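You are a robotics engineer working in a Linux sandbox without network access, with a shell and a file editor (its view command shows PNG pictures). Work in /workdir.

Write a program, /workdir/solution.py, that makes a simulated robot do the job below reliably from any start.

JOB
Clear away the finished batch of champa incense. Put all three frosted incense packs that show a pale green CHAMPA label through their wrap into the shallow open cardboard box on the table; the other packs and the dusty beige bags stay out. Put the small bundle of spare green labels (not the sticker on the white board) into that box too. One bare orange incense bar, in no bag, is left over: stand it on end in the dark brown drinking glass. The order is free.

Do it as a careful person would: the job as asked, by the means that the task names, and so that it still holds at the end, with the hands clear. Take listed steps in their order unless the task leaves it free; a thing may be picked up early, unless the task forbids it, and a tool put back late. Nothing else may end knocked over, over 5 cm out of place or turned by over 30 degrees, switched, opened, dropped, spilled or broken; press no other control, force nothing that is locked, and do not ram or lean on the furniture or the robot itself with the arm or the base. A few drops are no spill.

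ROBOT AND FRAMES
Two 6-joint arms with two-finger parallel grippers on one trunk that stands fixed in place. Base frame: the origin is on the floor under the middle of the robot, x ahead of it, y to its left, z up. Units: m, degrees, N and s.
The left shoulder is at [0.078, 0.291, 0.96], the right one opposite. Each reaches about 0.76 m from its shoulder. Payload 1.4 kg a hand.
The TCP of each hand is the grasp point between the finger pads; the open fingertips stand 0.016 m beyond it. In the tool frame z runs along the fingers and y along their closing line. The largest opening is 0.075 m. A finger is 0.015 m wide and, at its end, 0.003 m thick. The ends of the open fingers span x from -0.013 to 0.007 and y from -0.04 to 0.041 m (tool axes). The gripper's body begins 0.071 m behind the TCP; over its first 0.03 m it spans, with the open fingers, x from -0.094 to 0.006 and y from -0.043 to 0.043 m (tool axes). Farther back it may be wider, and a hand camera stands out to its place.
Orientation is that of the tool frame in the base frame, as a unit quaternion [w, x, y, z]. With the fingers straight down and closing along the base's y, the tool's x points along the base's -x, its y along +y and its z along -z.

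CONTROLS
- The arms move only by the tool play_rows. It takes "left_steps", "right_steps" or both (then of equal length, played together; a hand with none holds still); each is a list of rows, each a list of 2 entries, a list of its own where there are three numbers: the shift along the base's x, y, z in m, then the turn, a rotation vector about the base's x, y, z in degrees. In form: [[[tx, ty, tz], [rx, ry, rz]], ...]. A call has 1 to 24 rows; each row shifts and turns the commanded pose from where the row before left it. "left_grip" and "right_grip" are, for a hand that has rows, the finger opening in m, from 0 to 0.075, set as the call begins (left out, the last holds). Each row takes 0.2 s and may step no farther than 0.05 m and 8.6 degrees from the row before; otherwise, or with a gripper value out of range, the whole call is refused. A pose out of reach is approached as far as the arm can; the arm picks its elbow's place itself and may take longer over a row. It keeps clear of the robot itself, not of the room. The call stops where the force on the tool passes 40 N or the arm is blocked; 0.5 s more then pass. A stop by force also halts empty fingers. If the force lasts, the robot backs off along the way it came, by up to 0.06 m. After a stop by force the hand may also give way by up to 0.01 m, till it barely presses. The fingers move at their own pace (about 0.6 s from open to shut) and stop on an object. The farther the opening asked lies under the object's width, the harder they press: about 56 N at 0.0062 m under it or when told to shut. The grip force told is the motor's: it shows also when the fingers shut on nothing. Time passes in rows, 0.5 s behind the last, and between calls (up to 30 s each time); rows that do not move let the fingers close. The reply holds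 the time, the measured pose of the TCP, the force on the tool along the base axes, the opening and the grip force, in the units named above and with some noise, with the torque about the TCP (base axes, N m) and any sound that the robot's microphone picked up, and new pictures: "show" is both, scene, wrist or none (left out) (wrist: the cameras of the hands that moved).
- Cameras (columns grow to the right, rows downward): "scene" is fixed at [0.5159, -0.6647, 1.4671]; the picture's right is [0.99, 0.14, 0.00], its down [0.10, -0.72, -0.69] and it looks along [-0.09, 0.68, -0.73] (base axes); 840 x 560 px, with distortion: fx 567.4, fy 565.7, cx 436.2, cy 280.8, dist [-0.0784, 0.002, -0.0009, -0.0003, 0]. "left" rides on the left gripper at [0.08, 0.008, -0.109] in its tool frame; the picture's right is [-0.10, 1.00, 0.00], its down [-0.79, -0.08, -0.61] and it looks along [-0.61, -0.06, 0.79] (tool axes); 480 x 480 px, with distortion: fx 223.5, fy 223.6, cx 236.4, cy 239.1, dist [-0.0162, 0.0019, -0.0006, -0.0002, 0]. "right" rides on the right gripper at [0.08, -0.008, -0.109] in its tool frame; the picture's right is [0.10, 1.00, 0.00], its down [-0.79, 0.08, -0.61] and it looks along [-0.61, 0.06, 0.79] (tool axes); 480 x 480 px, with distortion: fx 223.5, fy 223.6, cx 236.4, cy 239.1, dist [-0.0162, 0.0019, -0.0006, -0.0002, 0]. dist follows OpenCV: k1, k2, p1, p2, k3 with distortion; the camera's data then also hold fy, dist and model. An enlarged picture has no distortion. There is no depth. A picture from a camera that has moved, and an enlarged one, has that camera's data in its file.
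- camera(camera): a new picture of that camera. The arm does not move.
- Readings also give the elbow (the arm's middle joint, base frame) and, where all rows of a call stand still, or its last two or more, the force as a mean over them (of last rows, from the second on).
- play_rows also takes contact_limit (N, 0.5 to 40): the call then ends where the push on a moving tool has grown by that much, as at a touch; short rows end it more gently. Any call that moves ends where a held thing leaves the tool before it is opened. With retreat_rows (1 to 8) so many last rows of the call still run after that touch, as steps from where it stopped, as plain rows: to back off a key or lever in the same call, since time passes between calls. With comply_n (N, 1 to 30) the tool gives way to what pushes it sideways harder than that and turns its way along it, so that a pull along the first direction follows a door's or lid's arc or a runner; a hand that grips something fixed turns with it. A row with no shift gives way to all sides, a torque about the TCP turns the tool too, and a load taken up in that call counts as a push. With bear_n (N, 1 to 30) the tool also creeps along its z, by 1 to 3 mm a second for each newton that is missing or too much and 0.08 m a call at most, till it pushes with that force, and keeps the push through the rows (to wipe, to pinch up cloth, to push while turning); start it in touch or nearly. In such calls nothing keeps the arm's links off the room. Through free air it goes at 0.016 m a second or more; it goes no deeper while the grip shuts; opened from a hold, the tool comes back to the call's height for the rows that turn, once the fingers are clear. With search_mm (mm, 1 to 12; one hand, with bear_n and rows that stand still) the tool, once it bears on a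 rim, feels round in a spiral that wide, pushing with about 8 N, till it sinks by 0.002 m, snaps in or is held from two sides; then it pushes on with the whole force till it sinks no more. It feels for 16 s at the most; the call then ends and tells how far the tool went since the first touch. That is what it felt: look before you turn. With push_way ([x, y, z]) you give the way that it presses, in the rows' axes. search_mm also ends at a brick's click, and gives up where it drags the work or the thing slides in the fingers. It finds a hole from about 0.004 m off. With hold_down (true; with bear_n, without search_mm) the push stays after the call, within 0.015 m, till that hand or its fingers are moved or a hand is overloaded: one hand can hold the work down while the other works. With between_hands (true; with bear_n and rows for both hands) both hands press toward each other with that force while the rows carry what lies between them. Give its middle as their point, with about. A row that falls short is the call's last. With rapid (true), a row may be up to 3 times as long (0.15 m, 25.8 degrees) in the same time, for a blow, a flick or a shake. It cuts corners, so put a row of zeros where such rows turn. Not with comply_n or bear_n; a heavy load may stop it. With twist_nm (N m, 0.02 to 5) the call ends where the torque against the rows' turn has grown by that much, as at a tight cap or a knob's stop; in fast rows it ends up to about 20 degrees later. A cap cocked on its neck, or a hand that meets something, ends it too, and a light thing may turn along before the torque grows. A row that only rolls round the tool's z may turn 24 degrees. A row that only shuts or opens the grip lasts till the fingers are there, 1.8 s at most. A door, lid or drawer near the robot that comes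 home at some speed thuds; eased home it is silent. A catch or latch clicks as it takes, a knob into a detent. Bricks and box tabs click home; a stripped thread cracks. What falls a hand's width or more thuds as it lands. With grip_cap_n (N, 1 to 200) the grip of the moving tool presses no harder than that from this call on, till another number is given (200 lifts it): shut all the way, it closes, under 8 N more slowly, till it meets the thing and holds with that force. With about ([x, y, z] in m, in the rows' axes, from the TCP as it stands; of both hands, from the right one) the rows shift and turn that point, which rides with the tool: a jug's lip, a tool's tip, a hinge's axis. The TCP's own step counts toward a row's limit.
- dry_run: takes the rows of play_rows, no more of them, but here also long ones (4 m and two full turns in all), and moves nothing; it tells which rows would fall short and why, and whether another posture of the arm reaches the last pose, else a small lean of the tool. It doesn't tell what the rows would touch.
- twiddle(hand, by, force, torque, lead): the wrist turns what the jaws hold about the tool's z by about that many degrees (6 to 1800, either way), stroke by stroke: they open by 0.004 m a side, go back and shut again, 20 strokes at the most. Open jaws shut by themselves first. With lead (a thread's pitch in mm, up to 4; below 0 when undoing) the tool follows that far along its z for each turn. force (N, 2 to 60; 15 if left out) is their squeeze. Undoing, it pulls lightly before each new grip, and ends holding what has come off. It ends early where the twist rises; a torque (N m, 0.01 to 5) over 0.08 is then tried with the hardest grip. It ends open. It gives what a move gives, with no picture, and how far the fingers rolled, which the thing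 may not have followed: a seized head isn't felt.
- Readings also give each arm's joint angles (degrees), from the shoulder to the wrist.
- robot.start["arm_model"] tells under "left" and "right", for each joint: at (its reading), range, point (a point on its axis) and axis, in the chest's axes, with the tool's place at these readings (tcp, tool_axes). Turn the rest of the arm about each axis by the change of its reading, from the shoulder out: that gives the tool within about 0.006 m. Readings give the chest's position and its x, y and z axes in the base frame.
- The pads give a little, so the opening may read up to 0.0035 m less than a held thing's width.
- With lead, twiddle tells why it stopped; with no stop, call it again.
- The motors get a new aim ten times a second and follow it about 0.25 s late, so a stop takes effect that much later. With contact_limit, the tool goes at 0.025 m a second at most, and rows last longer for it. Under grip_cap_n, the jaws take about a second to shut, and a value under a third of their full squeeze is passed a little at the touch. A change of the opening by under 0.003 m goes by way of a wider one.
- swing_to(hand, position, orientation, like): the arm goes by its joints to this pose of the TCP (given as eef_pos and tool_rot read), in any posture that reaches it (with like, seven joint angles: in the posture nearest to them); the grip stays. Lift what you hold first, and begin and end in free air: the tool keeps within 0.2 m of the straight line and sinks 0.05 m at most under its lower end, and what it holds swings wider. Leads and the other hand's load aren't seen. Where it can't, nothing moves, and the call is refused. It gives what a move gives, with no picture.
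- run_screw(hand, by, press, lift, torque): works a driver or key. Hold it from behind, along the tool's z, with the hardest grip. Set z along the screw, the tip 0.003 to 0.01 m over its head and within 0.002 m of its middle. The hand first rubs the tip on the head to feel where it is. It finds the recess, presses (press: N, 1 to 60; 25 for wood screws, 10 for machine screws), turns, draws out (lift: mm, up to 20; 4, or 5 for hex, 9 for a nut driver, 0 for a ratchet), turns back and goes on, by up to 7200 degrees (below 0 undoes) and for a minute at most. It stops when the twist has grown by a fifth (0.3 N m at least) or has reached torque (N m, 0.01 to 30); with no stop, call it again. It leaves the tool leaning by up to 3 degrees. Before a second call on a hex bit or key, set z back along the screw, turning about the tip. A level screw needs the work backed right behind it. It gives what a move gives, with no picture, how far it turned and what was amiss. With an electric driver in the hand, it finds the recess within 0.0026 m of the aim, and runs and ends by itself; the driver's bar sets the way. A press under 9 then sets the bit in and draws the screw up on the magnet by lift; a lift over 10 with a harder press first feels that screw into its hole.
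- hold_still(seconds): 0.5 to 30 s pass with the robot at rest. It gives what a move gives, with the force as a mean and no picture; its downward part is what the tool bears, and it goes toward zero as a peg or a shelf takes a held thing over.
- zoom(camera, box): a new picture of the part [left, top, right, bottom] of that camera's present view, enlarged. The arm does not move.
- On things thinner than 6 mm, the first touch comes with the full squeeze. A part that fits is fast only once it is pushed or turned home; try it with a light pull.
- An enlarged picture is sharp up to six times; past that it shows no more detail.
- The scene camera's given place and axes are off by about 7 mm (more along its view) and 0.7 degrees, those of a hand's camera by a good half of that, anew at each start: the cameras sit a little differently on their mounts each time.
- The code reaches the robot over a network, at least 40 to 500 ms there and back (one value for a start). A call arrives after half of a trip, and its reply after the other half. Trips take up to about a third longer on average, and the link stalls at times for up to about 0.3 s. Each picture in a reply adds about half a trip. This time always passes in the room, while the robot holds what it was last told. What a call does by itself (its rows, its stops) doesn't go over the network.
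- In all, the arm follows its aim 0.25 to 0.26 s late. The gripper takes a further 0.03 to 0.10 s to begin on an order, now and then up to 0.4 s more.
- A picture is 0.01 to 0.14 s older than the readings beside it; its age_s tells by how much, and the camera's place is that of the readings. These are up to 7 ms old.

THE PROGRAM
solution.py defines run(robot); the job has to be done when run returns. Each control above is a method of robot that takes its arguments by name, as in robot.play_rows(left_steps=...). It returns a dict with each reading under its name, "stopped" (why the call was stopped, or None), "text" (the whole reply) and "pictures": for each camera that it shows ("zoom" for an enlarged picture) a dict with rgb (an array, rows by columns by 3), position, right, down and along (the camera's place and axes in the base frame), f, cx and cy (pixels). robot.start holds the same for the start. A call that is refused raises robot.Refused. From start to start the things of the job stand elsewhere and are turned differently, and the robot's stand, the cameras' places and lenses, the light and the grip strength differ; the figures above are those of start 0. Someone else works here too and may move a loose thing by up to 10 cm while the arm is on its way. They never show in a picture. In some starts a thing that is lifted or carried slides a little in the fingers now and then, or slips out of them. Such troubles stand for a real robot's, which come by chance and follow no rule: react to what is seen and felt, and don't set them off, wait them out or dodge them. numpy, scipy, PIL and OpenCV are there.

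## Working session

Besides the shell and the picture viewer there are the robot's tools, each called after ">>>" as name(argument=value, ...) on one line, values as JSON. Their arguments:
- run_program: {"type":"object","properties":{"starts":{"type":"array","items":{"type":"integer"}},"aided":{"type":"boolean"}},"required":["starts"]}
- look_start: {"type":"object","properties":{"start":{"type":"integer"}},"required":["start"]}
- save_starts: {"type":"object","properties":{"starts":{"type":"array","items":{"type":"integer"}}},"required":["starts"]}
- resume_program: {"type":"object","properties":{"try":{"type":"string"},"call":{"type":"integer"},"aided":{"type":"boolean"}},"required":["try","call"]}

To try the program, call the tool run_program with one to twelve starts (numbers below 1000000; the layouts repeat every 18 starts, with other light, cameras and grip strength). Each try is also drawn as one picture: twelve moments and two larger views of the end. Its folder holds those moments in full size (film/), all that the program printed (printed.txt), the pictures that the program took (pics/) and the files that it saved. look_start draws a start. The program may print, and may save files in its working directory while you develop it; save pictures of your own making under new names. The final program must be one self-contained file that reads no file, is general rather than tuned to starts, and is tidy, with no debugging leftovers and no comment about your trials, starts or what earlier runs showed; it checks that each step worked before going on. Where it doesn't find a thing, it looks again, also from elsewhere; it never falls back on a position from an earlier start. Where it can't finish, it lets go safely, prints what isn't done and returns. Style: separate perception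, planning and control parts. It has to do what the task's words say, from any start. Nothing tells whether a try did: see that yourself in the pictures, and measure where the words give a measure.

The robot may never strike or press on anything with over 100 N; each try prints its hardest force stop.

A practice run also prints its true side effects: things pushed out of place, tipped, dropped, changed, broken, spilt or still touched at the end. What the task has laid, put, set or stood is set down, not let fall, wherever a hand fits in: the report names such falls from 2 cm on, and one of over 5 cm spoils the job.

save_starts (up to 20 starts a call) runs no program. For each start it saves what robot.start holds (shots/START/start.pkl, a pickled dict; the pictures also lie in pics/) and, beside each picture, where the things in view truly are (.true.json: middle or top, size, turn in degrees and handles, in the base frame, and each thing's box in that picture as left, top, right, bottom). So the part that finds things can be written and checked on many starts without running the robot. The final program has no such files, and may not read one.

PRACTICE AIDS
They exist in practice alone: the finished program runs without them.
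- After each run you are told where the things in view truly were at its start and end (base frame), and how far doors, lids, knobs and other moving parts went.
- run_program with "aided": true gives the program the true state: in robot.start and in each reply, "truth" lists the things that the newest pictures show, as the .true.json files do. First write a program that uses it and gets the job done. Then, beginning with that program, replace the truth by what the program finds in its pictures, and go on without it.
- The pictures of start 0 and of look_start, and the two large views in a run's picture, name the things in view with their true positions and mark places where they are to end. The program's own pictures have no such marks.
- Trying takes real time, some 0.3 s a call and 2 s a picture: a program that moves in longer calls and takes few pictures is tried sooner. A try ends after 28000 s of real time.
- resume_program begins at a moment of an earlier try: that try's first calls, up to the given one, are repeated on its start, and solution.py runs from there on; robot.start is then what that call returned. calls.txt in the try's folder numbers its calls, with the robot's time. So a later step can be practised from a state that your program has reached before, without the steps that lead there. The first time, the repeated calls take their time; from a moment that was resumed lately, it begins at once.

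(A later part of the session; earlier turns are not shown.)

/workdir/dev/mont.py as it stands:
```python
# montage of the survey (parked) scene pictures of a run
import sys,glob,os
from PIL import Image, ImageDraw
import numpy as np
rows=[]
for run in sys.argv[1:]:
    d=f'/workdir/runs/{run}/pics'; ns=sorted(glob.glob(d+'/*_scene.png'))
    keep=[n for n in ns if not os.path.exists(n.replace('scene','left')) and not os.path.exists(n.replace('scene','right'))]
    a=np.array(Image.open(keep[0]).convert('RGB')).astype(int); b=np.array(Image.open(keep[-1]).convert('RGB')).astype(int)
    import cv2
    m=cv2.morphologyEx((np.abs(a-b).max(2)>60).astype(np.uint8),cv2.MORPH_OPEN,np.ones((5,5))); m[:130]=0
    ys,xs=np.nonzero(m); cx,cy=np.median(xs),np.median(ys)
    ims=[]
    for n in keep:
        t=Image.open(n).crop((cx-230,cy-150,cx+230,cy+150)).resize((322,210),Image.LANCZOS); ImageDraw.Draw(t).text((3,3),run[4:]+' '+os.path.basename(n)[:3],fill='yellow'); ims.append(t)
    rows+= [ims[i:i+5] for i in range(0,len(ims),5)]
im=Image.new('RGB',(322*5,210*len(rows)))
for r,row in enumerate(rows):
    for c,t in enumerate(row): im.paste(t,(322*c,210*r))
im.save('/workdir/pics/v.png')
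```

>>> run_program(starts=[198,199,200,201,202,221,204,223,206,207,208,209])

```text
start 198: the program ran to its end; ended at 398 s after 150 calls; force stops 1, the hardest at 40 N; side effects: none; picture: runs/025_start198/film.png
truly, at the start (base frame, m): incense bar middle [0.47, 0.02, 0.755], turned -90.0 degrees; tumbler top [0.627, -0.043, 0.754], turned -157.0 degrees; incense pack middle [0.362, 0.083, 0.757], turned 84.0 degrees; order box top [0.414, -0.216, 0.754], turned -19.0 degrees; incense pack middle [0.486, 0.151, 0.758], turned -97.0 degrees; bundle of champa labels middle [0.686, 0.141, 0.755], turned 19.0 degrees; incense pack middle [0.472, 0.192, 0.757], turned -97.0 degrees; open order box middle [0.414, -0.216, 0.785], turned -19.0 degrees; incense pack middle [0.465, 0.263, 0.757], turned -107.0 degrees; incense pack middle [0.469, 0.302, 0.763], turned -106.0 degrees; incense pack middle [0.465, 0.342, 0.761], turned -106.0 degrees; label slip middle [0.529, 0.065, 0.751]; sealed bundle of cellophane bags middle [0.454, 0.421, 0.752]; new cellophane bag middle [0.449, 0.427, 0.755]; dark brown glass tumbler middle [0.627, -0.043, 0.813], turned -157.0 degrees; small steel bowl middle [0.66, 0.238, 0.77], turned -90.0 degrees
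truly, at the end (base frame, m): incense bar middle [0.634, -0.042, 0.839], turned 91.0 degrees; tumbler top [0.627, -0.043, 0.754], turned -157.0 degrees; incense pack middle [0.38, -0.209, 0.761], turned 159.0 degrees; order box top [0.415, -0.217, 0.754], turned -19.0 degrees; incense pack middle [0.445, -0.232, 0.762], turned -20.0 degrees; bundle of champa labels middle [0.421, -0.238, 0.789], turned -33.0 degrees; incense pack middle [0.423, -0.249, 0.777], turned 18.0 degrees; packing tape roll middle [0.437, -0.471, 0.774], turned -90.0 degrees; new cellophane bag middle [0.449, 0.427, 0.755]; sealed bundle of cellophane bags middle [0.454, 0.421, 0.752]; crumpled empty bag middle [0.448, 0.552, 0.762]; open order box middle [0.415, -0.217, 0.785], turned -19.0 degrees; incense pack middle [0.465, 0.342, 0.761], turned -106.0 degrees; incense pack middle [0.469, 0.302, 0.763], turned -106.0 degrees; crumpled empty bag middle [0.509, 0.482, 0.757]; incense pack middle [0.465, 0.263, 0.757], turned -107.0 degrees
Another try is needed: stopped in row 2 (left hand): the force on the tool passed its limit at 40 N (the readings are from after the stop).

start 199: the program ran to its end; ended at 293 s after 113 calls; force stops 0; side effects: none; picture: runs/025_start199/film.png
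truly, at the start (base frame, m): incense bar middle [0.382, 0.004, 0.755], turned 78.0 degrees; tumbler top [0.61, -0.081, 0.754], turned 108.0 degrees; incense pack middle [0.428, 0.115, 0.757], turned -96.0 degrees; order box top [0.38, -0.164, 0.754], turned 97.0 degrees; incense pack middle [0.436, 0.151, 0.758], turned -97.0 degrees; bundle of champa labels middle [0.624, 0.135, 0.755], turned 121.0 degrees; incense pack middle [0.422, 0.192, 0.757], turned -97.0 degrees; open order box middle [0.38, -0.164, 0.785], turned 97.0 degrees; tape strip middle [0.25, -0.021, 0.75], turned -84.0 degrees; incense pack middle [0.415, 0.263, 0.757], turned -107.0 degrees; incense pack middle [0.419, 0.302, 0.763], turned -106.0 degrees; label slip middle [0.479, 0.065, 0.751]; incense pack middle [0.415, 0.342, 0.761], turned -106.0 degrees; dark brown glass tumbler middle [0.61, -0.081, 0.813], turned 108.0 degrees; sealed bundle of cellophane bags middle [0.404, 0.421, 0.752]; new cellophane bag middle [0.399, 0.427, 0.755]
truly, at the end (base frame, m): incense bar middle [0.611, -0.077, 0.839], turned -82.0 degrees; tumbler top [0.611, -0.081, 0.754], turned 107.0 degrees; incense pack middle [0.366, -0.136, 0.761], turned -83.0 degrees; order box top [0.381, -0.162, 0.754], turned 97.0 degrees; incense pack middle [0.39, -0.176, 0.775], turned 66.0 degrees; bundle of champa labels middle [0.395, -0.174, 0.789], turned 5.0 degrees; incense pack middle [0.384, -0.187, 0.761], turned -85.0 degrees; packing tape roll middle [0.387, -0.471, 0.774], turned -90.0 degrees; new cellophane bag middle [0.399, 0.427, 0.755]; sealed bundle of cellophane bags middle [0.404, 0.421, 0.752]; crumpled empty bag middle [0.398, 0.552, 0.762]; incense pack middle [0.415, 0.342, 0.761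], turned -106.0 degrees; incense pack middle [0.419, 0.302, 0.763], turned -106.0 degrees; crumpled empty bag middle [0.459, 0.482, 0.757]; incense pack middle [0.415, 0.263, 0.757], turned -107.0 degrees; new cellophane bag middle [0.438, -0.675, 0.75]

start 200: the program ran to its end; ended at 344 s after 127 calls; force stops 0; side effects: none; picture: runs/025_start200/film.png
truly, at the start (base frame, m): incense bar middle [0.376, 0.066, 0.755], turned 102.0 degrees; tumbler top [0.562, -0.054, 0.754], turned 102.0 degrees; incense pack middle [0.333, 0.128, 0.757], turned 91.0 degrees; order box top [0.357, -0.158, 0.754], turned 166.0 degrees; incense pack middle [0.436, 0.201, 0.758], turned -97.0 degrees; bundle of champa labels middle [0.598, 0.204, 0.755], turned 106.0 degrees; incense pack middle [0.422, 0.242, 0.757], turned -97.0 degrees; open order box middle [0.357, -0.158, 0.785], turned 166.0 degrees; tape strip middle [0.25, 0.085, 0.75], turned -90.0 degrees; tape strip middle [0.25, 0.029, 0.75], turned -84.0 degrees; label slip middle [0.479, 0.115, 0.751]; incense pack middle [0.415, 0.313, 0.757], turned -107.0 degrees; dark brown glass tumbler middle [0.562, -0.054, 0.813], turned 102.0 degrees; incense pack middle [0.419, 0.352, 0.763], turned -106.0 degrees; packing tape roll middle [0.387, -0.421, 0.774], turned -90.0 degrees; incense pack middle [0.415, 0.392, 0.761], turned -106.0 degrees
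truly, at the end (base frame, m): incense bar middle [0.566, -0.06, 0.839], turned 25.0 degrees; incense pack middle [0.339, -0.146, 0.761], turned 166.0 degrees; order box top [0.357, -0.158, 0.754], turned 166.0 degrees; incense pack middle [0.39, -0.16, 0.762], turned 166.0 degrees; bundle of champa labels middle [0.348, -0.071, 0.773], turned -30.0 degrees; incense pack middle [0.362, -0.153, 0.776], turned 126.0 degrees; packing tape roll middle [0.387, -0.421, 0.774], turned -90.0 degrees; new cellophane bag middle [0.399, 0.477, 0.755]; sealed bundle of cellophane bags middle [0.404, 0.471, 0.752]; incense pack middle [0.415, 0.392, 0.761], turned -106.0 degrees; incense pack middle [0.419, 0.352, 0.763], turned -106.0 degrees; crumpled empty bag middle [0.398, 0.602, 0.762]; incense pack middle [0.415, 0.313, 0.757], turned -107.0 degrees; crumpled empty bag middle [0.459, 0.532, 0.757]; new cellophane bag middle [0.438, -0.625, 0.75]; open order box middle [0.357, -0.158, 0.785], turned 166.0 degrees
Another try is needed: it is not where it was seen.

start 201: the program ran to its end; ended at 409 s after 144 calls; force stops 0; side effects: none; picture: runs/025_start201/film.png
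truly, at the start (base frame, m): incense bar middle [0.503, 0.063, 0.755], turned -85.0 degrees; tumbler top [0.686, -0.047, 0.754], turned 85.0 degrees; incense pack middle [0.478, 0.165, 0.757], turned -96.0 degrees; order box top [0.402, -0.206, 0.754], turned 89.0 degrees; incense pack middle [0.486, 0.201, 0.758], turned -97.0 degrees; bundle of champa labels middle [0.655, 0.187, 0.755], turned -20.0 degrees; incense pack middle [0.472, 0.242, 0.757], turned -97.0 degrees; open order box middle [0.402, -0.206, 0.785], turned 89.0 degrees; tape strip middle [0.3, 0.085, 0.75], turned -90.0 degrees; incense pack middle [0.465, 0.313, 0.757], turned -107.0 degrees; label slip middle [0.529, 0.115, 0.751]; incense pack middle [0.469, 0.352, 0.763], turned -106.0 degrees; incense pack middle [0.465, 0.392, 0.761], turned -106.0 degrees; packing tape roll middle [0.437, -0.421, 0.774], turned -90.0 degrees; sealed bundle of cellophane bags middle [0.454, 0.471, 0.752]; new cellophane bag middle [0.449, 0.477, 0.755]
truly, at the end (base frame, m): incense bar middle [0.693, -0.049, 0.839], turned 90.0 degrees; tumbler top [0.686, -0.047, 0.754], turned 85.0 degrees; incense pack middle [0.404, -0.176, 0.761], turned 89.0 degrees; order box top [0.402, -0.206, 0.754], turned 89.0 degrees; incense pack middle [0.402, -0.234, 0.762], turned 89.0 degrees; bundle of champa labels middle [0.383, -0.204, 0.788], turned -66.0 degrees; incense pack middle [0.391, -0.215, 0.777], turned 53.0 degrees; packing tape roll middle [0.437, -0.421, 0.774], turned -90.0 degrees; new cellophane bag middle [0.449, 0.477, 0.755]; sealed bundle of cellophane bags middle [0.454, 0.471, 0.752]; incense pack middle [0.465, 0.392, 0.761], turned -106.0 degrees; incense pack middle [0.469, 0.352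, 0.763], turned -106.0 degrees; crumpled empty bag middle [0.448, 0.602, 0.762]; incense pack middle [0.465, 0.314, 0.757], turned -106.0 degrees; open order box middle [0.402, -0.206, 0.785], turned 89.0 degrees; crumpled empty bag middle [0.509, 0.532, 0.757]

start 202: the program ran to its end; ended at 295 s after 123 calls; force stops 0; side effects: none; picture: runs/025_start202/film.png
truly, at the start (base frame, m): incense bar middle [0.34, 0.086, 0.755], turned 92.0 degrees; tumbler top [0.546, -0.064, 0.754], turned 3.0 degrees; incense pack middle [0.378, 0.165, 0.757], turned -96.0 degrees; order box top [0.356, -0.154, 0.754], turned 175.0 degrees; incense pack middle [0.386, 0.201, 0.758], turned -97.0 degrees; bundle of champa labels middle [0.592, 0.182, 0.755], turned 80.0 degrees; incense pack middle [0.372, 0.242, 0.757], turned -97.0 degrees; open order box middle [0.356, -0.154, 0.785], turned 175.0 degrees; tape strip middle [0.2, 0.085, 0.75], turned -90.0 degrees; tape strip middle [0.2, 0.029, 0.75], turned -84.0 degrees; label slip middle [0.429, 0.115, 0.75]; incense pack middle [0.365, 0.313, 0.757], turned -107.0 degrees; incense pack middle [0.369, 0.352, 0.763], turned -106.0 degrees; dark brown glass tumbler middle [0.546, -0.064, 0.813], turned 3.0 degrees; incense pack middle [0.365, 0.392, 0.761], turned -106.0 degrees; small steel bowl middle [0.56, 0.288, 0.77], turned -90.0 degrees
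truly, at the end (base frame, m): incense bar middle [0.552, -0.063, 0.839], turned 98.0 degrees; tumbler top [0.546, -0.064, 0.754], turned 3.0 degrees; incense pack middle [0.325, -0.142, 0.761], turned 176.0 degrees; order box top [0.356, -0.154, 0.754], turned 175.0 degrees; incense pack middle [0.356, -0.167, 0.775], turned -44.0 degrees; bundle of champa labels middle [0.332, -0.077, 0.773], turned 11.0 degrees; incense pack middle [0.386, -0.159, 0.761], turned -4.0 degrees; packing tape roll middle [0.337, -0.421, 0.774], turned -90.0 degrees; incense pack middle [0.365, 0.392, 0.761], turned -106.0 degrees; incense pack middle [0.369, 0.352, 0.763], turned -106.0 degrees; incense pack middle [0.365, 0.313, 0.757], turned -107.0 degrees; new cellophane bag middle [0.388, -0.625, 0.75]; mobile phone middle [0.475, -0.515, 0.754], turned -82.0 degrees; open order box middle [0.356, -0.154, 0.785], turned 175.0 degrees; new cellophane bag middle [0.388, -0.705, 0.75]; small steel bowl middle [0.56, 0.288, 0.77], turned -90.0 degrees

start 221: the program ran to its end; ended at 404 s after 162 calls; force stops 0; side effects: none; picture: runs/025_start221/film.png
truly, at the start (base frame, m): incense bar middle [0.47, 0.02, 0.755], turned -90.0 degrees; tumbler top [0.656, -0.073, 0.754], turned -81.0 degrees; incense pack middle [0.478, 0.115, 0.757], turned -96.0 degrees; order box top [0.47, -0.169, 0.754], turned 9.0 degrees; incense pack middle [0.486, 0.152, 0.758], turned -97.0 degrees; bundle of champa labels middle [0.691, 0.136, 0.755], turned -24.0 degrees; incense pack middle [0.472, 0.192, 0.757], turned -97.0 degrees; tape strip middle [0.3, -0.021, 0.75], turned -84.0 degrees; open order box middle [0.47, -0.169, 0.785], turned 9.0 degrees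; incense pack middle [0.465, 0.263, 0.757], turned -107.0 degrees; incense pack middle [0.469, 0.302, 0.763], turned -106.0 degrees; label slip middle [0.529, 0.065, 0.751]; incense pack middle [0.465, 0.342, 0.761], turned -106.0 degrees; dark brown glass tumbler middle [0.656, -0.073, 0.813], turned -81.0 degrees
truly, at the end (base frame, m): incense bar middle [0.66, -0.083, 0.839], turned -139.0 degrees; incense pack middle [0.438, -0.171, 0.761], turned -169.0 degrees; order box top [0.47, -0.169, 0.754], turned 9.0 degrees; incense pack middle [0.496, -0.151, 0.762], turned 10.0 degrees; bundle of champa labels middle [0.48, -0.139, 0.789], turned -81.0 degrees; incense pack middle [0.477, -0.154, 0.777], turned 149.0 degrees; packing tape roll middle [0.437, -0.471, 0.774], turned -90.0 degrees; new cellophane bag middle [0.449, 0.427, 0.755]; sealed bundle of cellophane bags middle [0.454, 0.421, 0.752]; crumpled empty bag middle [0.448, 0.553, 0.762]; incense pack middle [0.465, 0.342, 0.761], turned -106.0 degrees; incense pack middle [0.469, 0.302, 0.763], turned -106.0 degrees; crumpled empty bag middle [0.509, 0.482, 0.757]; incense pack middle [0.465, 0.263, 0.757], turned -107.0 degrees; new cellophane bag middle [0.488, -0.675, 0.75]; open order box middle [0.47, -0.169, 0.785], turned 9.0 degrees
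Another try is needed: it is not where it was seen.

start 204: the program ran to its end; ended at 383 s after 141 calls; force stops 0; side effects: none; picture: runs/025_start204/film.png
truly, at the start (base frame, m): incense bar middle [0.444, 0.031, 0.755], turned -88.0 degrees; tumbler top [0.629, -0.105, 0.754], turned -87.0 degrees; incense pack middle [0.428, 0.115, 0.757], turned -96.0 degrees; order box top [0.378, -0.183, 0.754], turned 94.0 degrees; incense pack middle [0.436, 0.151, 0.758], turned -97.0 degrees; bundle of champa labels middle [0.663, 0.123, 0.755], turned 109.0 degrees; incense pack middle [0.422, 0.192, 0.757], turned -97.0 degrees; open order box middle [0.378, -0.183, 0.785], turned 94.0 degrees; tape strip middle [0.25, 0.035, 0.75], turned -90.0 degrees; incense pack middle [0.415, 0.263, 0.757], turned -107.0 degrees; incense pack middle [0.419, 0.302, 0.763], turned -106.0 degrees; label slip middle [0.479, 0.065, 0.751]; incense pack middle [0.415, 0.342, 0.761], turned -106.0 degrees; dark brown glass tumbler middle [0.629, -0.105, 0.813], turned -87.0 degrees; sealed bundle of cellophane bags middle [0.404, 0.421, 0.752]; new cellophane bag middle [0.399, 0.427, 0.755]
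truly, at the end (base frame, m): incense bar middle [0.626, -0.112, 0.839], turned -147.0 degrees; tumbler top [0.629, -0.105, 0.754], turned -87.0 degrees; incense pack middle [0.392, -0.255, 0.761], turned -78.0 degrees; order box top [0.378, -0.183, 0.754], turned 94.0 degrees; incense pack middle [0.341, -0.154, 0.796], turned -176.0 degrees; bundle of champa labels middle [0.354, -0.245, 0.786], turned 68.0 degrees; incense pack middle [0.358, -0.263, 0.774], turned 98.0 degrees; packing tape roll middle [0.387, -0.471, 0.774], turned -90.0 degrees; new cellophane bag middle [0.399, 0.427, 0.755]; sealed bundle of cellophane bags middle [0.404, 0.421, 0.752]; crumpled empty bag middle [0.398, 0.552, 0.762]; incense pack middle [0.415, 0.342, 0.761], turned -106.0 degrees; crumpled empty bag middle [0.459, 0.482, 0.757]; incense pack middle [0.419, 0.302, 0.763], turned -106.0 degrees; incense pack middle [0.415, 0.263, 0.757], turned -107.0 degrees; open order box middle [0.378, -0.183, 0.785], turned 94.0 degrees

start 223: the program ran to its end; ended at 372 s after 141 calls; force stops 0; side effects: pack champa tipped; picture: runs/025_start223/film.png
truly, at the start (base frame, m): incense bar middle [0.304, 0.036, 0.755], turned 2.0 degrees; tumbler top [0.631, -0.11, 0.754], turned 118.0 degrees; incense pack middle [0.428, 0.115, 0.757], turned -96.0 degrees; order box top [0.392, -0.246, 0.754], turned 19.0 degrees; incense pack middle [0.436, 0.151, 0.758], turned -97.0 degrees; bundle of champa labels middle [0.613, 0.139, 0.755], turned 158.0 degrees; incense pack middle [0.422, 0.192, 0.757], turned -97.0 degrees; tape strip middle [0.25, 0.035, 0.75], turned -90.0 degrees; open order box middle [0.392, -0.246, 0.785], turned 19.0 degrees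; tape strip middle [0.25, -0.021, 0.75], turned -84.0 degrees; label slip middle [0.479, 0.065, 0.751]; incense pack middle [0.415, 0.263, 0.757], turned -107.0 degrees; incense pack middle [0.419, 0.302, 0.763], turned -106.0 degrees; dark brown glass tumbler middle [0.631, -0.11, 0.813], turned 118.0 degrees; incense pack middle [0.415, 0.342, 0.761], turned -106.0 degrees; packing tape roll middle [0.387, -0.471, 0.774], turned -90.0 degrees
truly, at the end (base frame, m): incense bar middle [0.637, -0.111, 0.839], turned -42.0 degrees; tumbler top [0.631, -0.11, 0.754], turned 118.0 degrees; incense pack middle [0.417, -0.221, 0.761], turned 19.0 degrees; order box top [0.394, -0.245, 0.754], turned 19.0 degrees; incense pack middle [0.366, -0.245, 0.762], turned 18.0 degrees; bundle of champa labels middle [0.424, -0.246, 0.787], turned 33.0 degrees; incense pack middle [0.411, -0.264, 0.776], turned 158.0 degrees; packing tape roll middle [0.387, -0.471, 0.774], turned -90.0 degrees; new cellophane bag middle [0.399, 0.427, 0.755]; sealed bundle of cellophane bags middle [0.404, 0.421, 0.752]; crumpled empty bag middle [0.398, 0.552, 0.762]; incense pack middle [0.415, 0.342, 0.761], turned -106.0 degrees; incense pack middle [0.419, 0.302, 0.763], turned -106.0 degrees; open order box middle [0.394, -0.245, 0.785], turned 19.0 degrees; crumpled empty bag middle [0.459, 0.482, 0.757]; incense pack middle [0.415, 0.263, 0.757], turned -107.0 degrees
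Another try is needed: it has slipped from the fingers.

start 206: the program ran to its end; ended at 296 s after 109 calls; force stops 0; side effects: none; picture: runs/025_start206/film.png
truly, at the start (base frame, m): incense bar middle [0.417, 0.062, 0.755], turned 122.0 degrees; tumbler top [0.638, 0.019, 0.754], turned -179.0 degrees; incense pack middle [0.478, 0.165, 0.757], turned -96.0 degrees; order box top [0.421, -0.167, 0.754], turned -109.0 degrees; incense pack middle [0.486, 0.201, 0.758], turned -97.0 degrees; bundle of champa labels middle [0.691, 0.198, 0.755], turned -100.0 degrees; incense pack middle [0.472, 0.242, 0.757], turned -97.0 degrees; open order box middle [0.421, -0.167, 0.785], turned -109.0 degrees; tape strip middle [0.3, 0.085, 0.75], turned -90.0 degrees; tape strip middle [0.3, 0.029, 0.75], turned -84.0 degrees; incense pack middle [0.465, 0.313, 0.757], turned -107.0 degrees; incense pack middle [0.469, 0.352, 0.763], turned -106.0 degrees; label slip middle [0.529, 0.115, 0.751]; incense pack middle [0.465, 0.392, 0.761], turned -106.0 degrees; packing tape roll middle [0.437, -0.421, 0.774], turned -90.0 degrees; dark brown glass tumbler middle [0.638, 0.019, 0.813], turned -179.0 degrees
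truly, at the end (base frame, m): incense bar middle [0.649, 0.026, 0.839], turned 90.0 degrees; tumbler top [0.638, 0.019, 0.754], turned -179.0 degrees; incense pack middle [0.418, -0.133, 0.761], turned -109.0 degrees; order box top [0.421, -0.167, 0.754], turned -109.0 degrees; incense pack middle [0.409, -0.166, 0.775], turned -65.0 degrees; bundle of champa labels middle [0.353, -0.139, 0.773], turned 150.0 degrees; incense pack middle [0.395, -0.192, 0.761], turned -111.0 degrees; packing tape roll middle [0.437, -0.421, 0.774], turned -90.0 degrees; incense pack middle [0.465, 0.392, 0.761], turned -106.0 degrees; incense pack middle [0.469, 0.352, 0.763], turned -106.0 degrees; incense pack middle [0.465, 0.313, 0.757], turned -107.0 degrees; open order box middle [0.421, -0.167, 0.785], turned -109.0 degrees; new cellophane bag middle [0.488, -0.625, 0.75]; mobile phone middle [0.575, -0.515, 0.754], turned -82.0 degrees; new cellophane bag middle [0.488, -0.705, 0.75]

start 207: the program ran to its end; ended at 431 s after 150 calls; force stops 0; side effects: none; picture: runs/025_start207/film.png
truly, at the start (base frame, m): incense bar middle [0.42, 0.02, 0.755], turned -90.0 degrees; tumbler top [0.607, -0.058, 0.754], turned -11.0 degrees; incense pack middle [0.335, 0.074, 0.757], turned -85.0 degrees; order box top [0.457, -0.269, 0.754], turned -89.0 degrees; incense pack middle [0.436, 0.151, 0.758], turned -97.0 degrees; bundle of champa labels middle [0.589, 0.148, 0.755], turned 16.0 degrees; incense pack middle [0.422, 0.192, 0.757], turned -97.0 degrees; tape strip middle [0.25, 0.035, 0.75], turned -90.0 degrees; tape strip middle [0.25, -0.021, 0.75], turned -84.0 degrees; open order box middle [0.457, -0.269, 0.785], turned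 -89.0 degrees; label slip middle [0.479, 0.065, 0.751]; incense pack middle [0.415, 0.263, 0.757], turned -107.0 degrees; incense pack middle [0.419, 0.302, 0.763], turned -106.0 degrees; dark brown glass tumbler middle [0.607, -0.058, 0.813], turned -11.0 degrees; incense pack middle [0.415, 0.342, 0.761], turned -106.0 degrees; packing tape roll middle [0.387, -0.471, 0.774], turned -90.0 degrees
truly, at the end (base frame, m): incense bar middle [0.618, -0.065, 0.839], turned -92.0 degrees; tumbler top [0.607, -0.058, 0.754], turned -11.0 degrees; incense pack middle [0.455, -0.301, 0.761], turned -89.0 degrees; order box top [0.457, -0.269, 0.754], turned -89.0 degrees; incense pack middle [0.459, -0.239, 0.762], turned 90.0 degrees; bundle of champa labels middle [0.481, -0.312, 0.773], turned -44.0 degrees; incense pack middle [0.44, -0.27, 0.776], turned -50.0 degrees; packing tape roll middle [0.387, -0.471, 0.774], turned -90.0 degrees; new cellophane bag middle [0.399, 0.427, 0.755]; sealed bundle of cellophane bags middle [0.404, 0.421, 0.752]; crumpled empty bag middle [0.398, 0.552, 0.762]; incense pack middle [0.415, 0.342, 0.761], turned -106.0 degrees; incense pack middle [0.419, 0.302, 0.763], turned -106.0 degrees; crumpled empty bag middle [0.459, 0.482, 0.757]; incense pack middle [0.415, 0.263, 0.757], turned -107.0 degrees; open order box middle [0.457, -0.269, 0.785], turned -89.0 degrees
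Another try is needed: it is not where it was seen.

start 208: the program ran to its end; ended at 322 s after 116 calls; force stops 0; side effects: none; picture: runs/025_start208/film.png
truly, at the start (base frame, m): incense bar middle [0.298, 0.075, 0.755], turned -63.0 degrees; tumbler top [0.561, -0.059, 0.754], turned -168.0 degrees; incense pack middle [0.378, 0.165, 0.757], turned -96.0 degrees; order box top [0.33, -0.123, 0.754], turned -79.0 degrees; incense pack middle [0.386, 0.201, 0.758], turned -97.0 degrees; bundle of champa labels middle [0.602, 0.2, 0.755], turned 70.0 degrees; incense pack middle [0.372, 0.242, 0.757], turned -97.0 degrees; open order box middle [0.33, -0.123, 0.785], turned -79.0 degrees; tape strip middle [0.2, 0.029, 0.75], turned -84.0 degrees; tape strip middle [0.2, 0.085, 0.75], turned -90.0 degrees; label slip middle [0.429, 0.115, 0.751]; incense pack middle [0.365, 0.313, 0.757], turned -107.0 degrees; incense pack middle [0.369, 0.352, 0.763], turned -106.0 degrees; incense pack middle [0.365, 0.392, 0.761], turned -106.0 degrees; dark brown glass tumbler middle [0.561, -0.059, 0.813], turned -168.0 degrees; small steel bowl middle [0.56, 0.288, 0.77], turned -90.0 degrees
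truly, at the end (base frame, m): incense bar middle [0.551, -0.052, 0.837], turned -167.0 degrees; tumbler top [0.561, -0.059, 0.754], turned -168.0 degrees; incense pack middle [0.318, -0.089, 0.761], turned -79.0 degrees; order box top [0.33, -0.123, 0.754], turned -79.0 degrees; incense pack middle [0.32, -0.146, 0.775], turned -38.0 degrees; bundle of champa labels middle [0.29, -0.098, 0.773], turned -42.0 degrees; incense pack middle [0.345, -0.158, 0.761], turned -79.0 degrees; packing tape roll middle [0.337, -0.421, 0.774], turned -90.0 degrees; new cellophane bag middle [0.349, 0.477, 0.755]; sealed bundle of cellophane bags middle [0.354, 0.471, 0.752]; incense pack middle [0.365, 0.392, 0.761], turned -106.0 degrees; incense pack middle [0.369, 0.352, 0.763], turned -106.0 degrees; incense pack middle [0.365, 0.313, 0.757], turned -107.0 degrees; crumpled empty bag middle [0.348, 0.602, 0.762]; crumpled empty bag middle [0.409, 0.532, 0.757]; new cellophane bag middle [0.388, -0.625, 0.75]
Another try is needed: it has slipped from the fingers.

start 209: the program ran to its end; ended at 478 s after 163 calls; force stops 0; side effects: none; picture: runs/025_start209/film.png
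truly, at the start (base frame, m): incense bar middle [0.381, 0.067, 0.755], turned -127.0 degrees; tumbler top [0.618, -0.021, 0.754], turned -12.0 degrees; incense pack middle [0.428, 0.165, 0.757], turned -96.0 degrees; order box top [0.356, -0.165, 0.754], turned -100.0 degrees; incense pack middle [0.436, 0.202, 0.758], turned -97.0 degrees; bundle of champa labels middle [0.657, 0.192, 0.755], turned 178.0 degrees; incense pack middle [0.422, 0.242, 0.757], turned -97.0 degrees; open order box middle [0.356, -0.165, 0.785], turned -100.0 degrees; tape strip middle [0.25, 0.085, 0.75], turned -90.0 degrees; tape strip middle [0.25, 0.029, 0.75], turned -84.0 degrees; incense pack middle [0.415, 0.313, 0.757], turned -107.0 degrees; incense pack middle [0.419, 0.352, 0.763], turned -106.0 degrees; label slip middle [0.479, 0.115, 0.751]; incense pack middle [0.415, 0.392, 0.761], turned -106.0 degrees; sealed bundle of cellophane bags middle [0.404, 0.471, 0.752]; new cellophane bag middle [0.399, 0.477, 0.755]
truly, at the end (base frame, m): incense bar middle [0.628, -0.013, 0.839], turned 89.0 degrees; tumbler top [0.618, -0.021, 0.754], turned -12.0 degrees; incense pack middle [0.358, -0.143, 0.761], turned -101.0 degrees; order box top [0.356, -0.166, 0.754], turned -100.0 degrees; incense pack middle [0.354, -0.171, 0.775], turned -140.0 degrees; bundle of champa labels middle [0.409, -0.15, 0.773], turned 81.0 degrees; incense pack middle [0.351, -0.198, 0.761], turned -100.0 degrees; new cellophane bag middle [0.399, 0.477, 0.755]; packing tape roll middle [0.387, -0.421, 0.774], turned -90.0 degrees; sealed bundle of cellophane bags middle [0.404, 0.471, 0.752]; incense pack middle [0.415, 0.392, 0.761], turned -106.0 degrees; incense pack middle [0.419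, 0.352, 0.763], turned -106.0 degrees; crumpled empty bag middle [0.398, 0.603, 0.762]; incense pack middle [0.416, 0.316, 0.757], turned -107.0 degrees; crumpled empty bag middle [0.459, 0.532, 0.757]; new cellophane bag middle [0.438, -0.625, 0.75]
Another try is needed: it has slipped from the fingers.
Another try is needed: it has slipped from the fingers.
Another try is needed: the fingers have not closed on it.
```

```bash
cd /workdir/dev; python mont.py 025_start204 025_start223; cp ../pics/v.png ../pics/m_204_223.png; ls ../runs/025_start204/pics/*.png | xargs -n1 basename | tr '\n' ' '
```

```text
000_left.png 000_right.png 000_scene.png 001_left.png 001_right.png 002_left.png 002_right.png 003_scene.png 004_zoom.png 006_zoom.png 007_zoom.png 008_zoom.png 009_left.png 009_scene.png 010_left.png 010_scene.png 017_left.png 017_scene.png 024_scene.png 025_zoom.png 026_zoom.png 027_left.png 027_scene.png 028_left.png 028_scene.png 035_left.png 035_scene.png 036_zoom.png 037_scene.png 038_zoom.png 047_scene.png 048_zoom.png 049_left.png 049_scene.png 050_left.png 050_scene.png 058_scene.png 059_zoom.png 060_zoom.png 061_zoom.png 062_zoom.png 063_right.png 063_scene.png 064_right.png 064_scene.png 072_right.png 072_scene.png 081_scene.png 082_zoom.png 083_zoom.png 084_zoom.png 085_zoom.png 086_left.png 086_scene.png 087_left.png 087_scene.png 093_left.png 093_scene.png 094_left.png 094_scene.png 102_scene.png 103_left.png 103_scene.png 104_left.png 104_scene.png 109_left.png 109_scene.png 117_scene.png 118_zoom.png 119_zoom.png 120_zoom.png 121_right.png 121_scene.png 122_right.png 122_scene.png 128_right.png 128_scene.png 136_scene.png 137_left.png 137_scene.png 138_left.png 138_scene.png 144_left.png 144_scene.png 151_scene.png 
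```

View /workdir/pics/m_204_223.png

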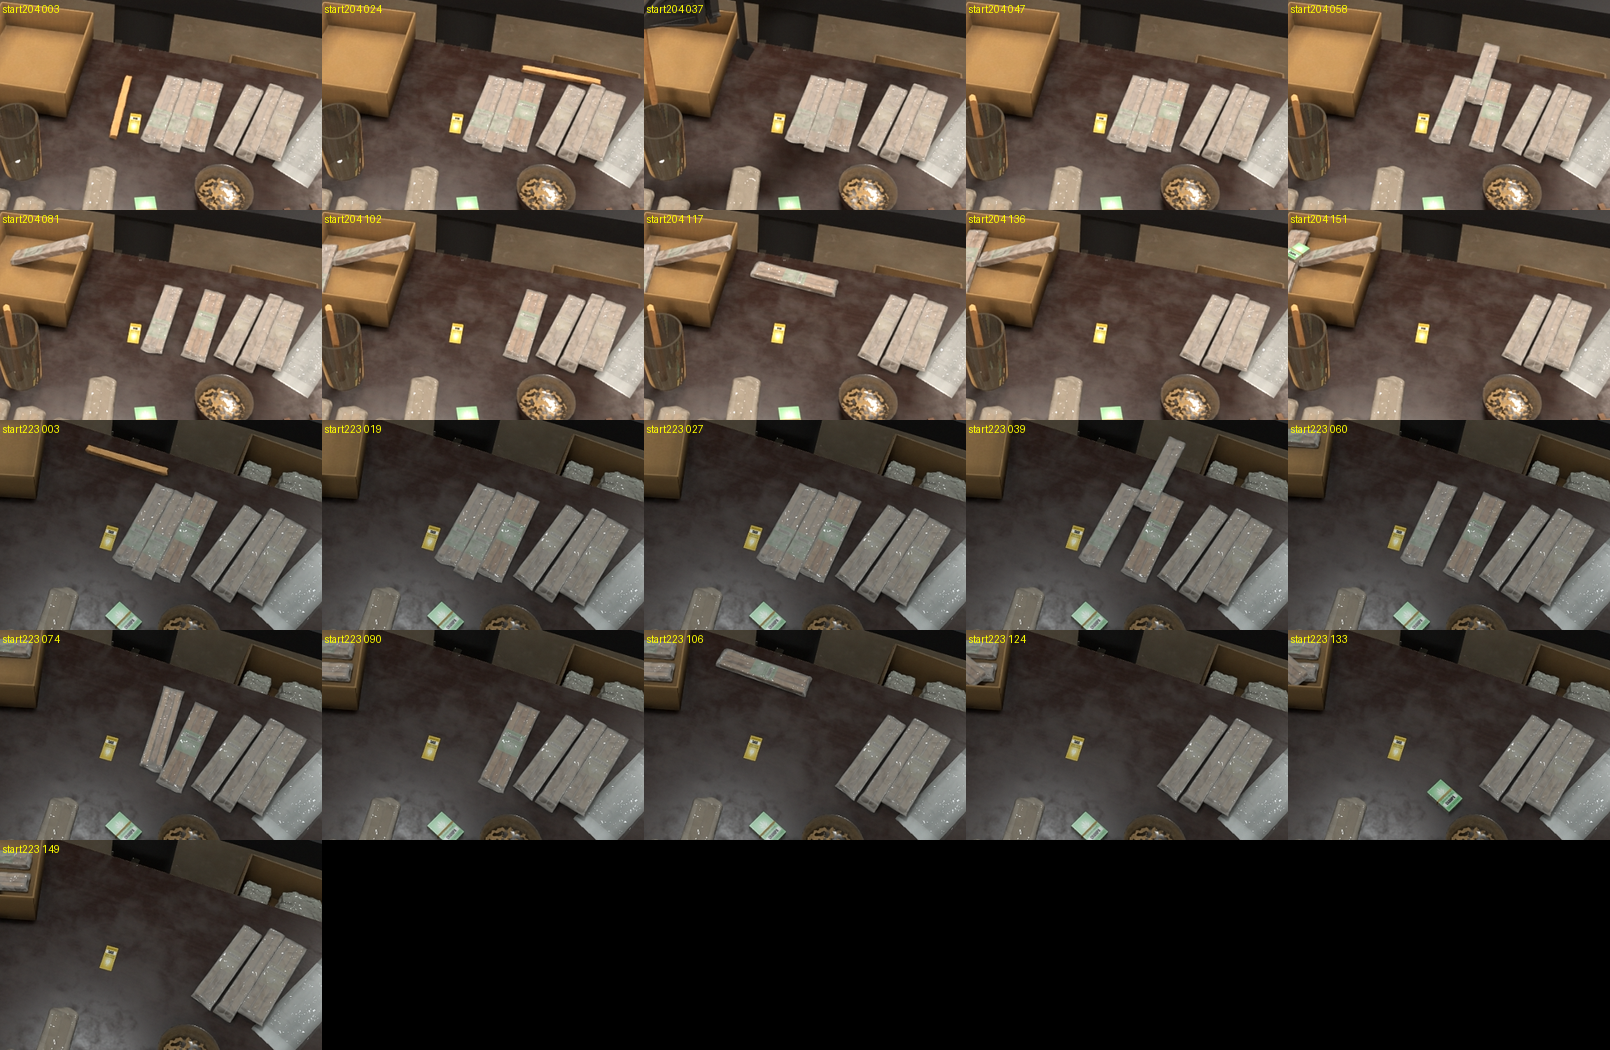

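```bash
cd /workdir/src; grep -n "^def \|^class \|^MODELS" 30_things.py; sed -n '/^def box_/,/^def find_rings/p' 30_things.py | head -190; cd ../dev; python - <<'EOF'
import cv2, numpy as np
d='../runs/025_start204/pics/'
t=[cv2.imread(d+n+'_scene.png') for n in ('003','072','093','151')]
cv2.imwrite('../pics/s204.png',np.vstack([np.hstack(t[:2]),np.hstack(t[2:])]))
EOF
```

```text
6:class Thing:
57:class Strips:
87:def colour_features(rgb, seen, step):
104:def average(parts, default):
108:def pieces(half, count):
113:def bar_score(strips, size):
128:def bundle_score(strips, size):
144:def box_score(strips, size):
158:def label_contrast(strips, size):
169:def wrap_score(strips, size):
181:def pack_score(strips, size):
186:class Model:
197:MODELS = {"bar": Model(bar_score, 0.0055, 0.003, 4 * DEG, 0.45, 0.5),
203:def scan(view, kind, centre, span, step, headings, widths, foot, keep=1):
226:def overlap(thing, other):
230:def distinct(things):
239:def refit(view, thing, shift=0.012, swing=4 * DEG):
251:def search(view, kind, area, keep):
258:def ring_scores(view, kind, grid):
279:def wall_score(view, glass):
296:def find_rings(view, kind, area, least):
306:def rim_contrast(view, ring):
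313:def find_glass(view, area):
320:def within(place, area):
324:def around(place, reach):
328:def find_box(view, area):
340:def likeness(first, second, thing, reach=0.0):
361:def bar_contrast(view, feet, tops, shares):
380:def find_bar_foot(view, foot, top):
391:def bar_in_glass(view, glass):
401:def screened(points, viewpoint, holders):
411:def covers_box_floor(view, box, thing):
420:def pack_freshness(view, pack):
430:def find_table_edge(views):
448:def block_points(thing, margin=0.0):
456:def arrivals(before, after, taken):
465:def paleness(view):
471:def resting(poses, length, ground):
480:def outline_scores(view, size, poses, ground, holders, reach):
500:def find_fallen(view, thing, ground, holders, wanted):
519:class Clutter:
def box_score(strips, size):
    """A thin light line of cardboard all round."""
    parts = []
    for axis, sign in itertools.product((0, 1), (-1, 1)):
        middle = size[axis] / 2 - 0.002
        for piece in pieces(size[1 - axis] / 2 - 0.01, 3):
            def line(offset):
                band = (sign * (middle + offset),) * 2
                return strips.mean("rim", *((band, piece) if axis == 0 else (piece, band)))

            parts.append(np.fmax(line(-0.001), line(0.001)) - np.fmin(line(-0.008), line(0.008)))
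    return average(parts, 0.25)


def label_contrast(strips, size):
    """How much greener a pack's greenest label-sized part is than the parts next to that."""
    across = (0.004 - size[1] / 2, size[1] / 2 - 0.004)
    best = np.full(strips.shape, -1, np.float32)
    for middle in np.arange(-0.048, 0.049, 0.008):
        label = np.fmin(*(strips.mean("green", (middle - 0.02, middle + 0.02), (0, a)) for a in across))
        rest = np.fmax(*(strips.mean("green", (middle + s * 0.028, middle + s * 0.044), across) for s in (-1, 1)))
        best = np.fmax(best, label - rest)
    return best


def wrap_score(strips, size):
    """A light, colourless strip with a seam or an outline along both sides and a step at its ends."""
    half, side = size[0] / 2, size[1] / 2
    core = (0.006 - side, side - 0.006)
    lines = [strips.mean("seam", along, (s * side,) * 2) for along in pieces(half - 0.01, 2) for s in (-1, 1)]
    ends = [np.tanh((strips.mean("calm", (s * (half - 0.012), s * (half - 0.001)), core)
                     - strips.mean("calm", (s * half, s * (half + 0.01)), core)) / 0.4) for s in (-1, 1)]
    rough = strips.mean("seam", (0.01 - half, half - 0.01), (0.004 - side, side - 0.004))
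    tinted = np.clip(strips.mean("warm", (-half, half), core) - 0.25, 0, 1)
    return 0.6 * average(lines, 0.3) + 0.4 * average(ends, 0.2) - 0.8 * rough - 2 * tinted


def pack_score(strips, size):
    return wrap_score(strips, size) + np.clip(label_contrast(strips, size) / 0.05, 0, 1) - 1


@dataclass(frozen=True)
class Model:
    """How a kind of thing is looked for."""
    score: callable
    level: float                             # the height above its foot at which its outline is true
    coarse_step: float
    coarse_turn: float
    least: float                             # the least score of one that is known to be there
    sure: float                              # the least score of one that is found anew
    widths: tuple = ()


MODELS = {"bar": Model(bar_score, 0.0055, 0.003, 4 * DEG, 0.45, 0.5),
          "bundle": Model(bundle_score, 0.007, 0.003, 15 * DEG, 0.3, 0.35),
          "box": Model(box_score, 0.07, 0.003, 2 * DEG, 0.4, 0.5),
          "pack": Model(pack_score, 0.009, 0.002, 3 * DEG, 0.3, 0.58, (0.034, 0.037, 0.04, 0.043))}


def scan(view, kind, centre, span, step, headings, widths, foot, keep=1):
    """The best poses of a thing whose middle lies within `span` (x, y) round `centre`."""
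    model, (length, _, height) = MODELS[kind], SIZES[kind]
    reach = length / 2 + 0.016
    source = Grid(centre, np.array(span) + 2 * np.hypot(reach, max(widths) / 2 + 0.016), step)
    rgb, seen = view.ortho(source, foot + model.level)
    features = colour_features(rgb, seen, step)
    found = []
    for heading in headings:
        turned = np.abs([unit(heading), unit(heading + np.pi / 2)]) @ span
        grid = Grid(centre, turned + 2 * (reach + 3 * step), step, heading)
        strips = Strips(features, seen, source, grid, reach)
        for width in widths:
            scores = np.nan_to_num(model.score(strips, (length, width)), nan=-1)
            peaks = np.argwhere((scores == cv2.dilate(scores, np.ones((7, 7)))) & (scores > 0.15))
            for peak in sorted(map(tuple, peaks), key=lambda p: -scores[p])[:2 * keep]:
                place = grid.place(refine_peak(scores, peak) + strips.pad)
                if (np.abs(place - centre) <= np.array(span) / 2).all():
                    found.append(Thing(kind, place, wrap(heading, np.pi), (length, width, height),
                                       float(scores[peak]), foot))
    return distinct(found)[:keep]


def overlap(thing, other):
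    return (other.outside(thing.spine()) < 0.3 * thing.size[1]).mean() >= 0.3


def distinct(things):
    """The best-scoring things that do not lie on one another, best first."""
    kept = []
    for thing in sorted(things, key=lambda t: -t.score):
        if not any(overlap(thing, other) for other in kept):
            kept.append(thing)
    return kept


def refit(view, thing, shift=0.012, swing=4 * DEG):
    """The thing's exact pose near where it is believed to be, or None if it is not there."""
    model = MODELS[thing.kind]
    fine_turn = model.coarse_turn / 4
    swing = max(swing, model.coarse_turn)
    step = 0.0015 if thing.kind == "box" else 0.001
    best = scan(view, thing.kind, thing.centre, (2 * shift, 2 * shift), step,
                thing.heading + np.arange(-swing, swing + 1e-6, fine_turn),
                model.widths or thing.size[1:2], thing.foot)
    return best[0] if best and best[0].score > model.least else None


def search(view, kind, area, keep):
    """Rough poses of the likeliest things of a kind anywhere in an area."""
    model, (x0, x1, y0, y1) = MODELS[kind], area
    return scan(view, kind, np.array([x0 + x1, y0 + y1]) / 2, (x1 - x0, y1 - y0), model.coarse_step,
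                np.arange(0, np.pi, model.coarse_turn), SIZES[kind][1:2], TABLE_Z, keep)


def ring_scores(view, kind, grid):
    """For each cell, how well the edges round it follow the rim of a round thing standing there."""
    diameter, _, height = SIZES[kind]
    rgb, seen = view.ortho(grid, TABLE_Z + height)
    logs = cv2.GaussianBlur(log_colour(rgb), (0, 0), 0.7)
    planes = np.dstack([logs.mean(2), 1.5 * (logs[..., 0] - logs[..., 2]), 1.5 * (logs[..., 1] - logs[..., 0])])
    slope = np.gradient(planes, grid.step, axis=0) + 1j * np.gradient(planes, grid.step, axis=1)
    seen = cv2.erode(seen.astype(np.uint8), np.ones((5, 5)))
    edges = seen * (slope ** 2).sum(2) / ((np.abs(slope) ** 2).sum(2) + 20.0 ** 2)
    span = np.arange(-int(diameter / grid.step), int(diameter / grid.step) + 1) * grid.step
    offsets = span[:, None] + 1j * span
    ring = np.clip((0.003 - np.abs(np.abs(offsets) - diameter / 2 + 0.0012)) / grid.step + 0.5, 0, 1)
    kernel = ring / ring.sum() * np.exp(2j * np.angle(offsets))

    def gathered(values, weights):
        return cv2.filter2D(values.astype(np.float32), -1, weights.astype(np.float32), borderType=cv2.BORDER_CONSTANT)

    fit = gathered(edges.real, kernel.real) + gathered(edges.imag, kernel.imag)
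    return fit / np.maximum(gathered(seen, np.abs(kernel)), 0.7)


def wall_score(view, glass):
    """How well straight edges run down both sides of a rim, as they do on a glass but not on a bowl."""
    sight = glass.centre - view.pose()[0][:2]
    across = np.array([-sight[1], sight[0]]) / np.linalg.norm(sight)
    shares = np.linspace(0.05, 0.55, 30)[:, None]
    radii = glass.size[0] / 2 - 0.0055 * (1 - shares) + np.linspace(-0.007, 0.007, 15)
    edges = []
    for side in (-1, 1):
        places = glass.centre + side * radii[..., None] * across
        rgb, seen = view.sample(at_height(places, TABLE_Z + glass.size[2] * shares))
        steps = log_colour(rgb[:, 3:]) - log_colour(rgb[:, :-3])
        steps = np.dstack([steps.mean(2), 2 * (steps[..., 0] - steps[..., 2])])
        steps *= seen[:, 3:, None] / np.sqrt((steps ** 2).sum(2, keepdims=True) + 0.08 ** 2)
        edges.append(np.linalg.norm(steps.mean(0), axis=1).max())
    return float(min(edges))


def find_rings(view, kind, area, least):
```

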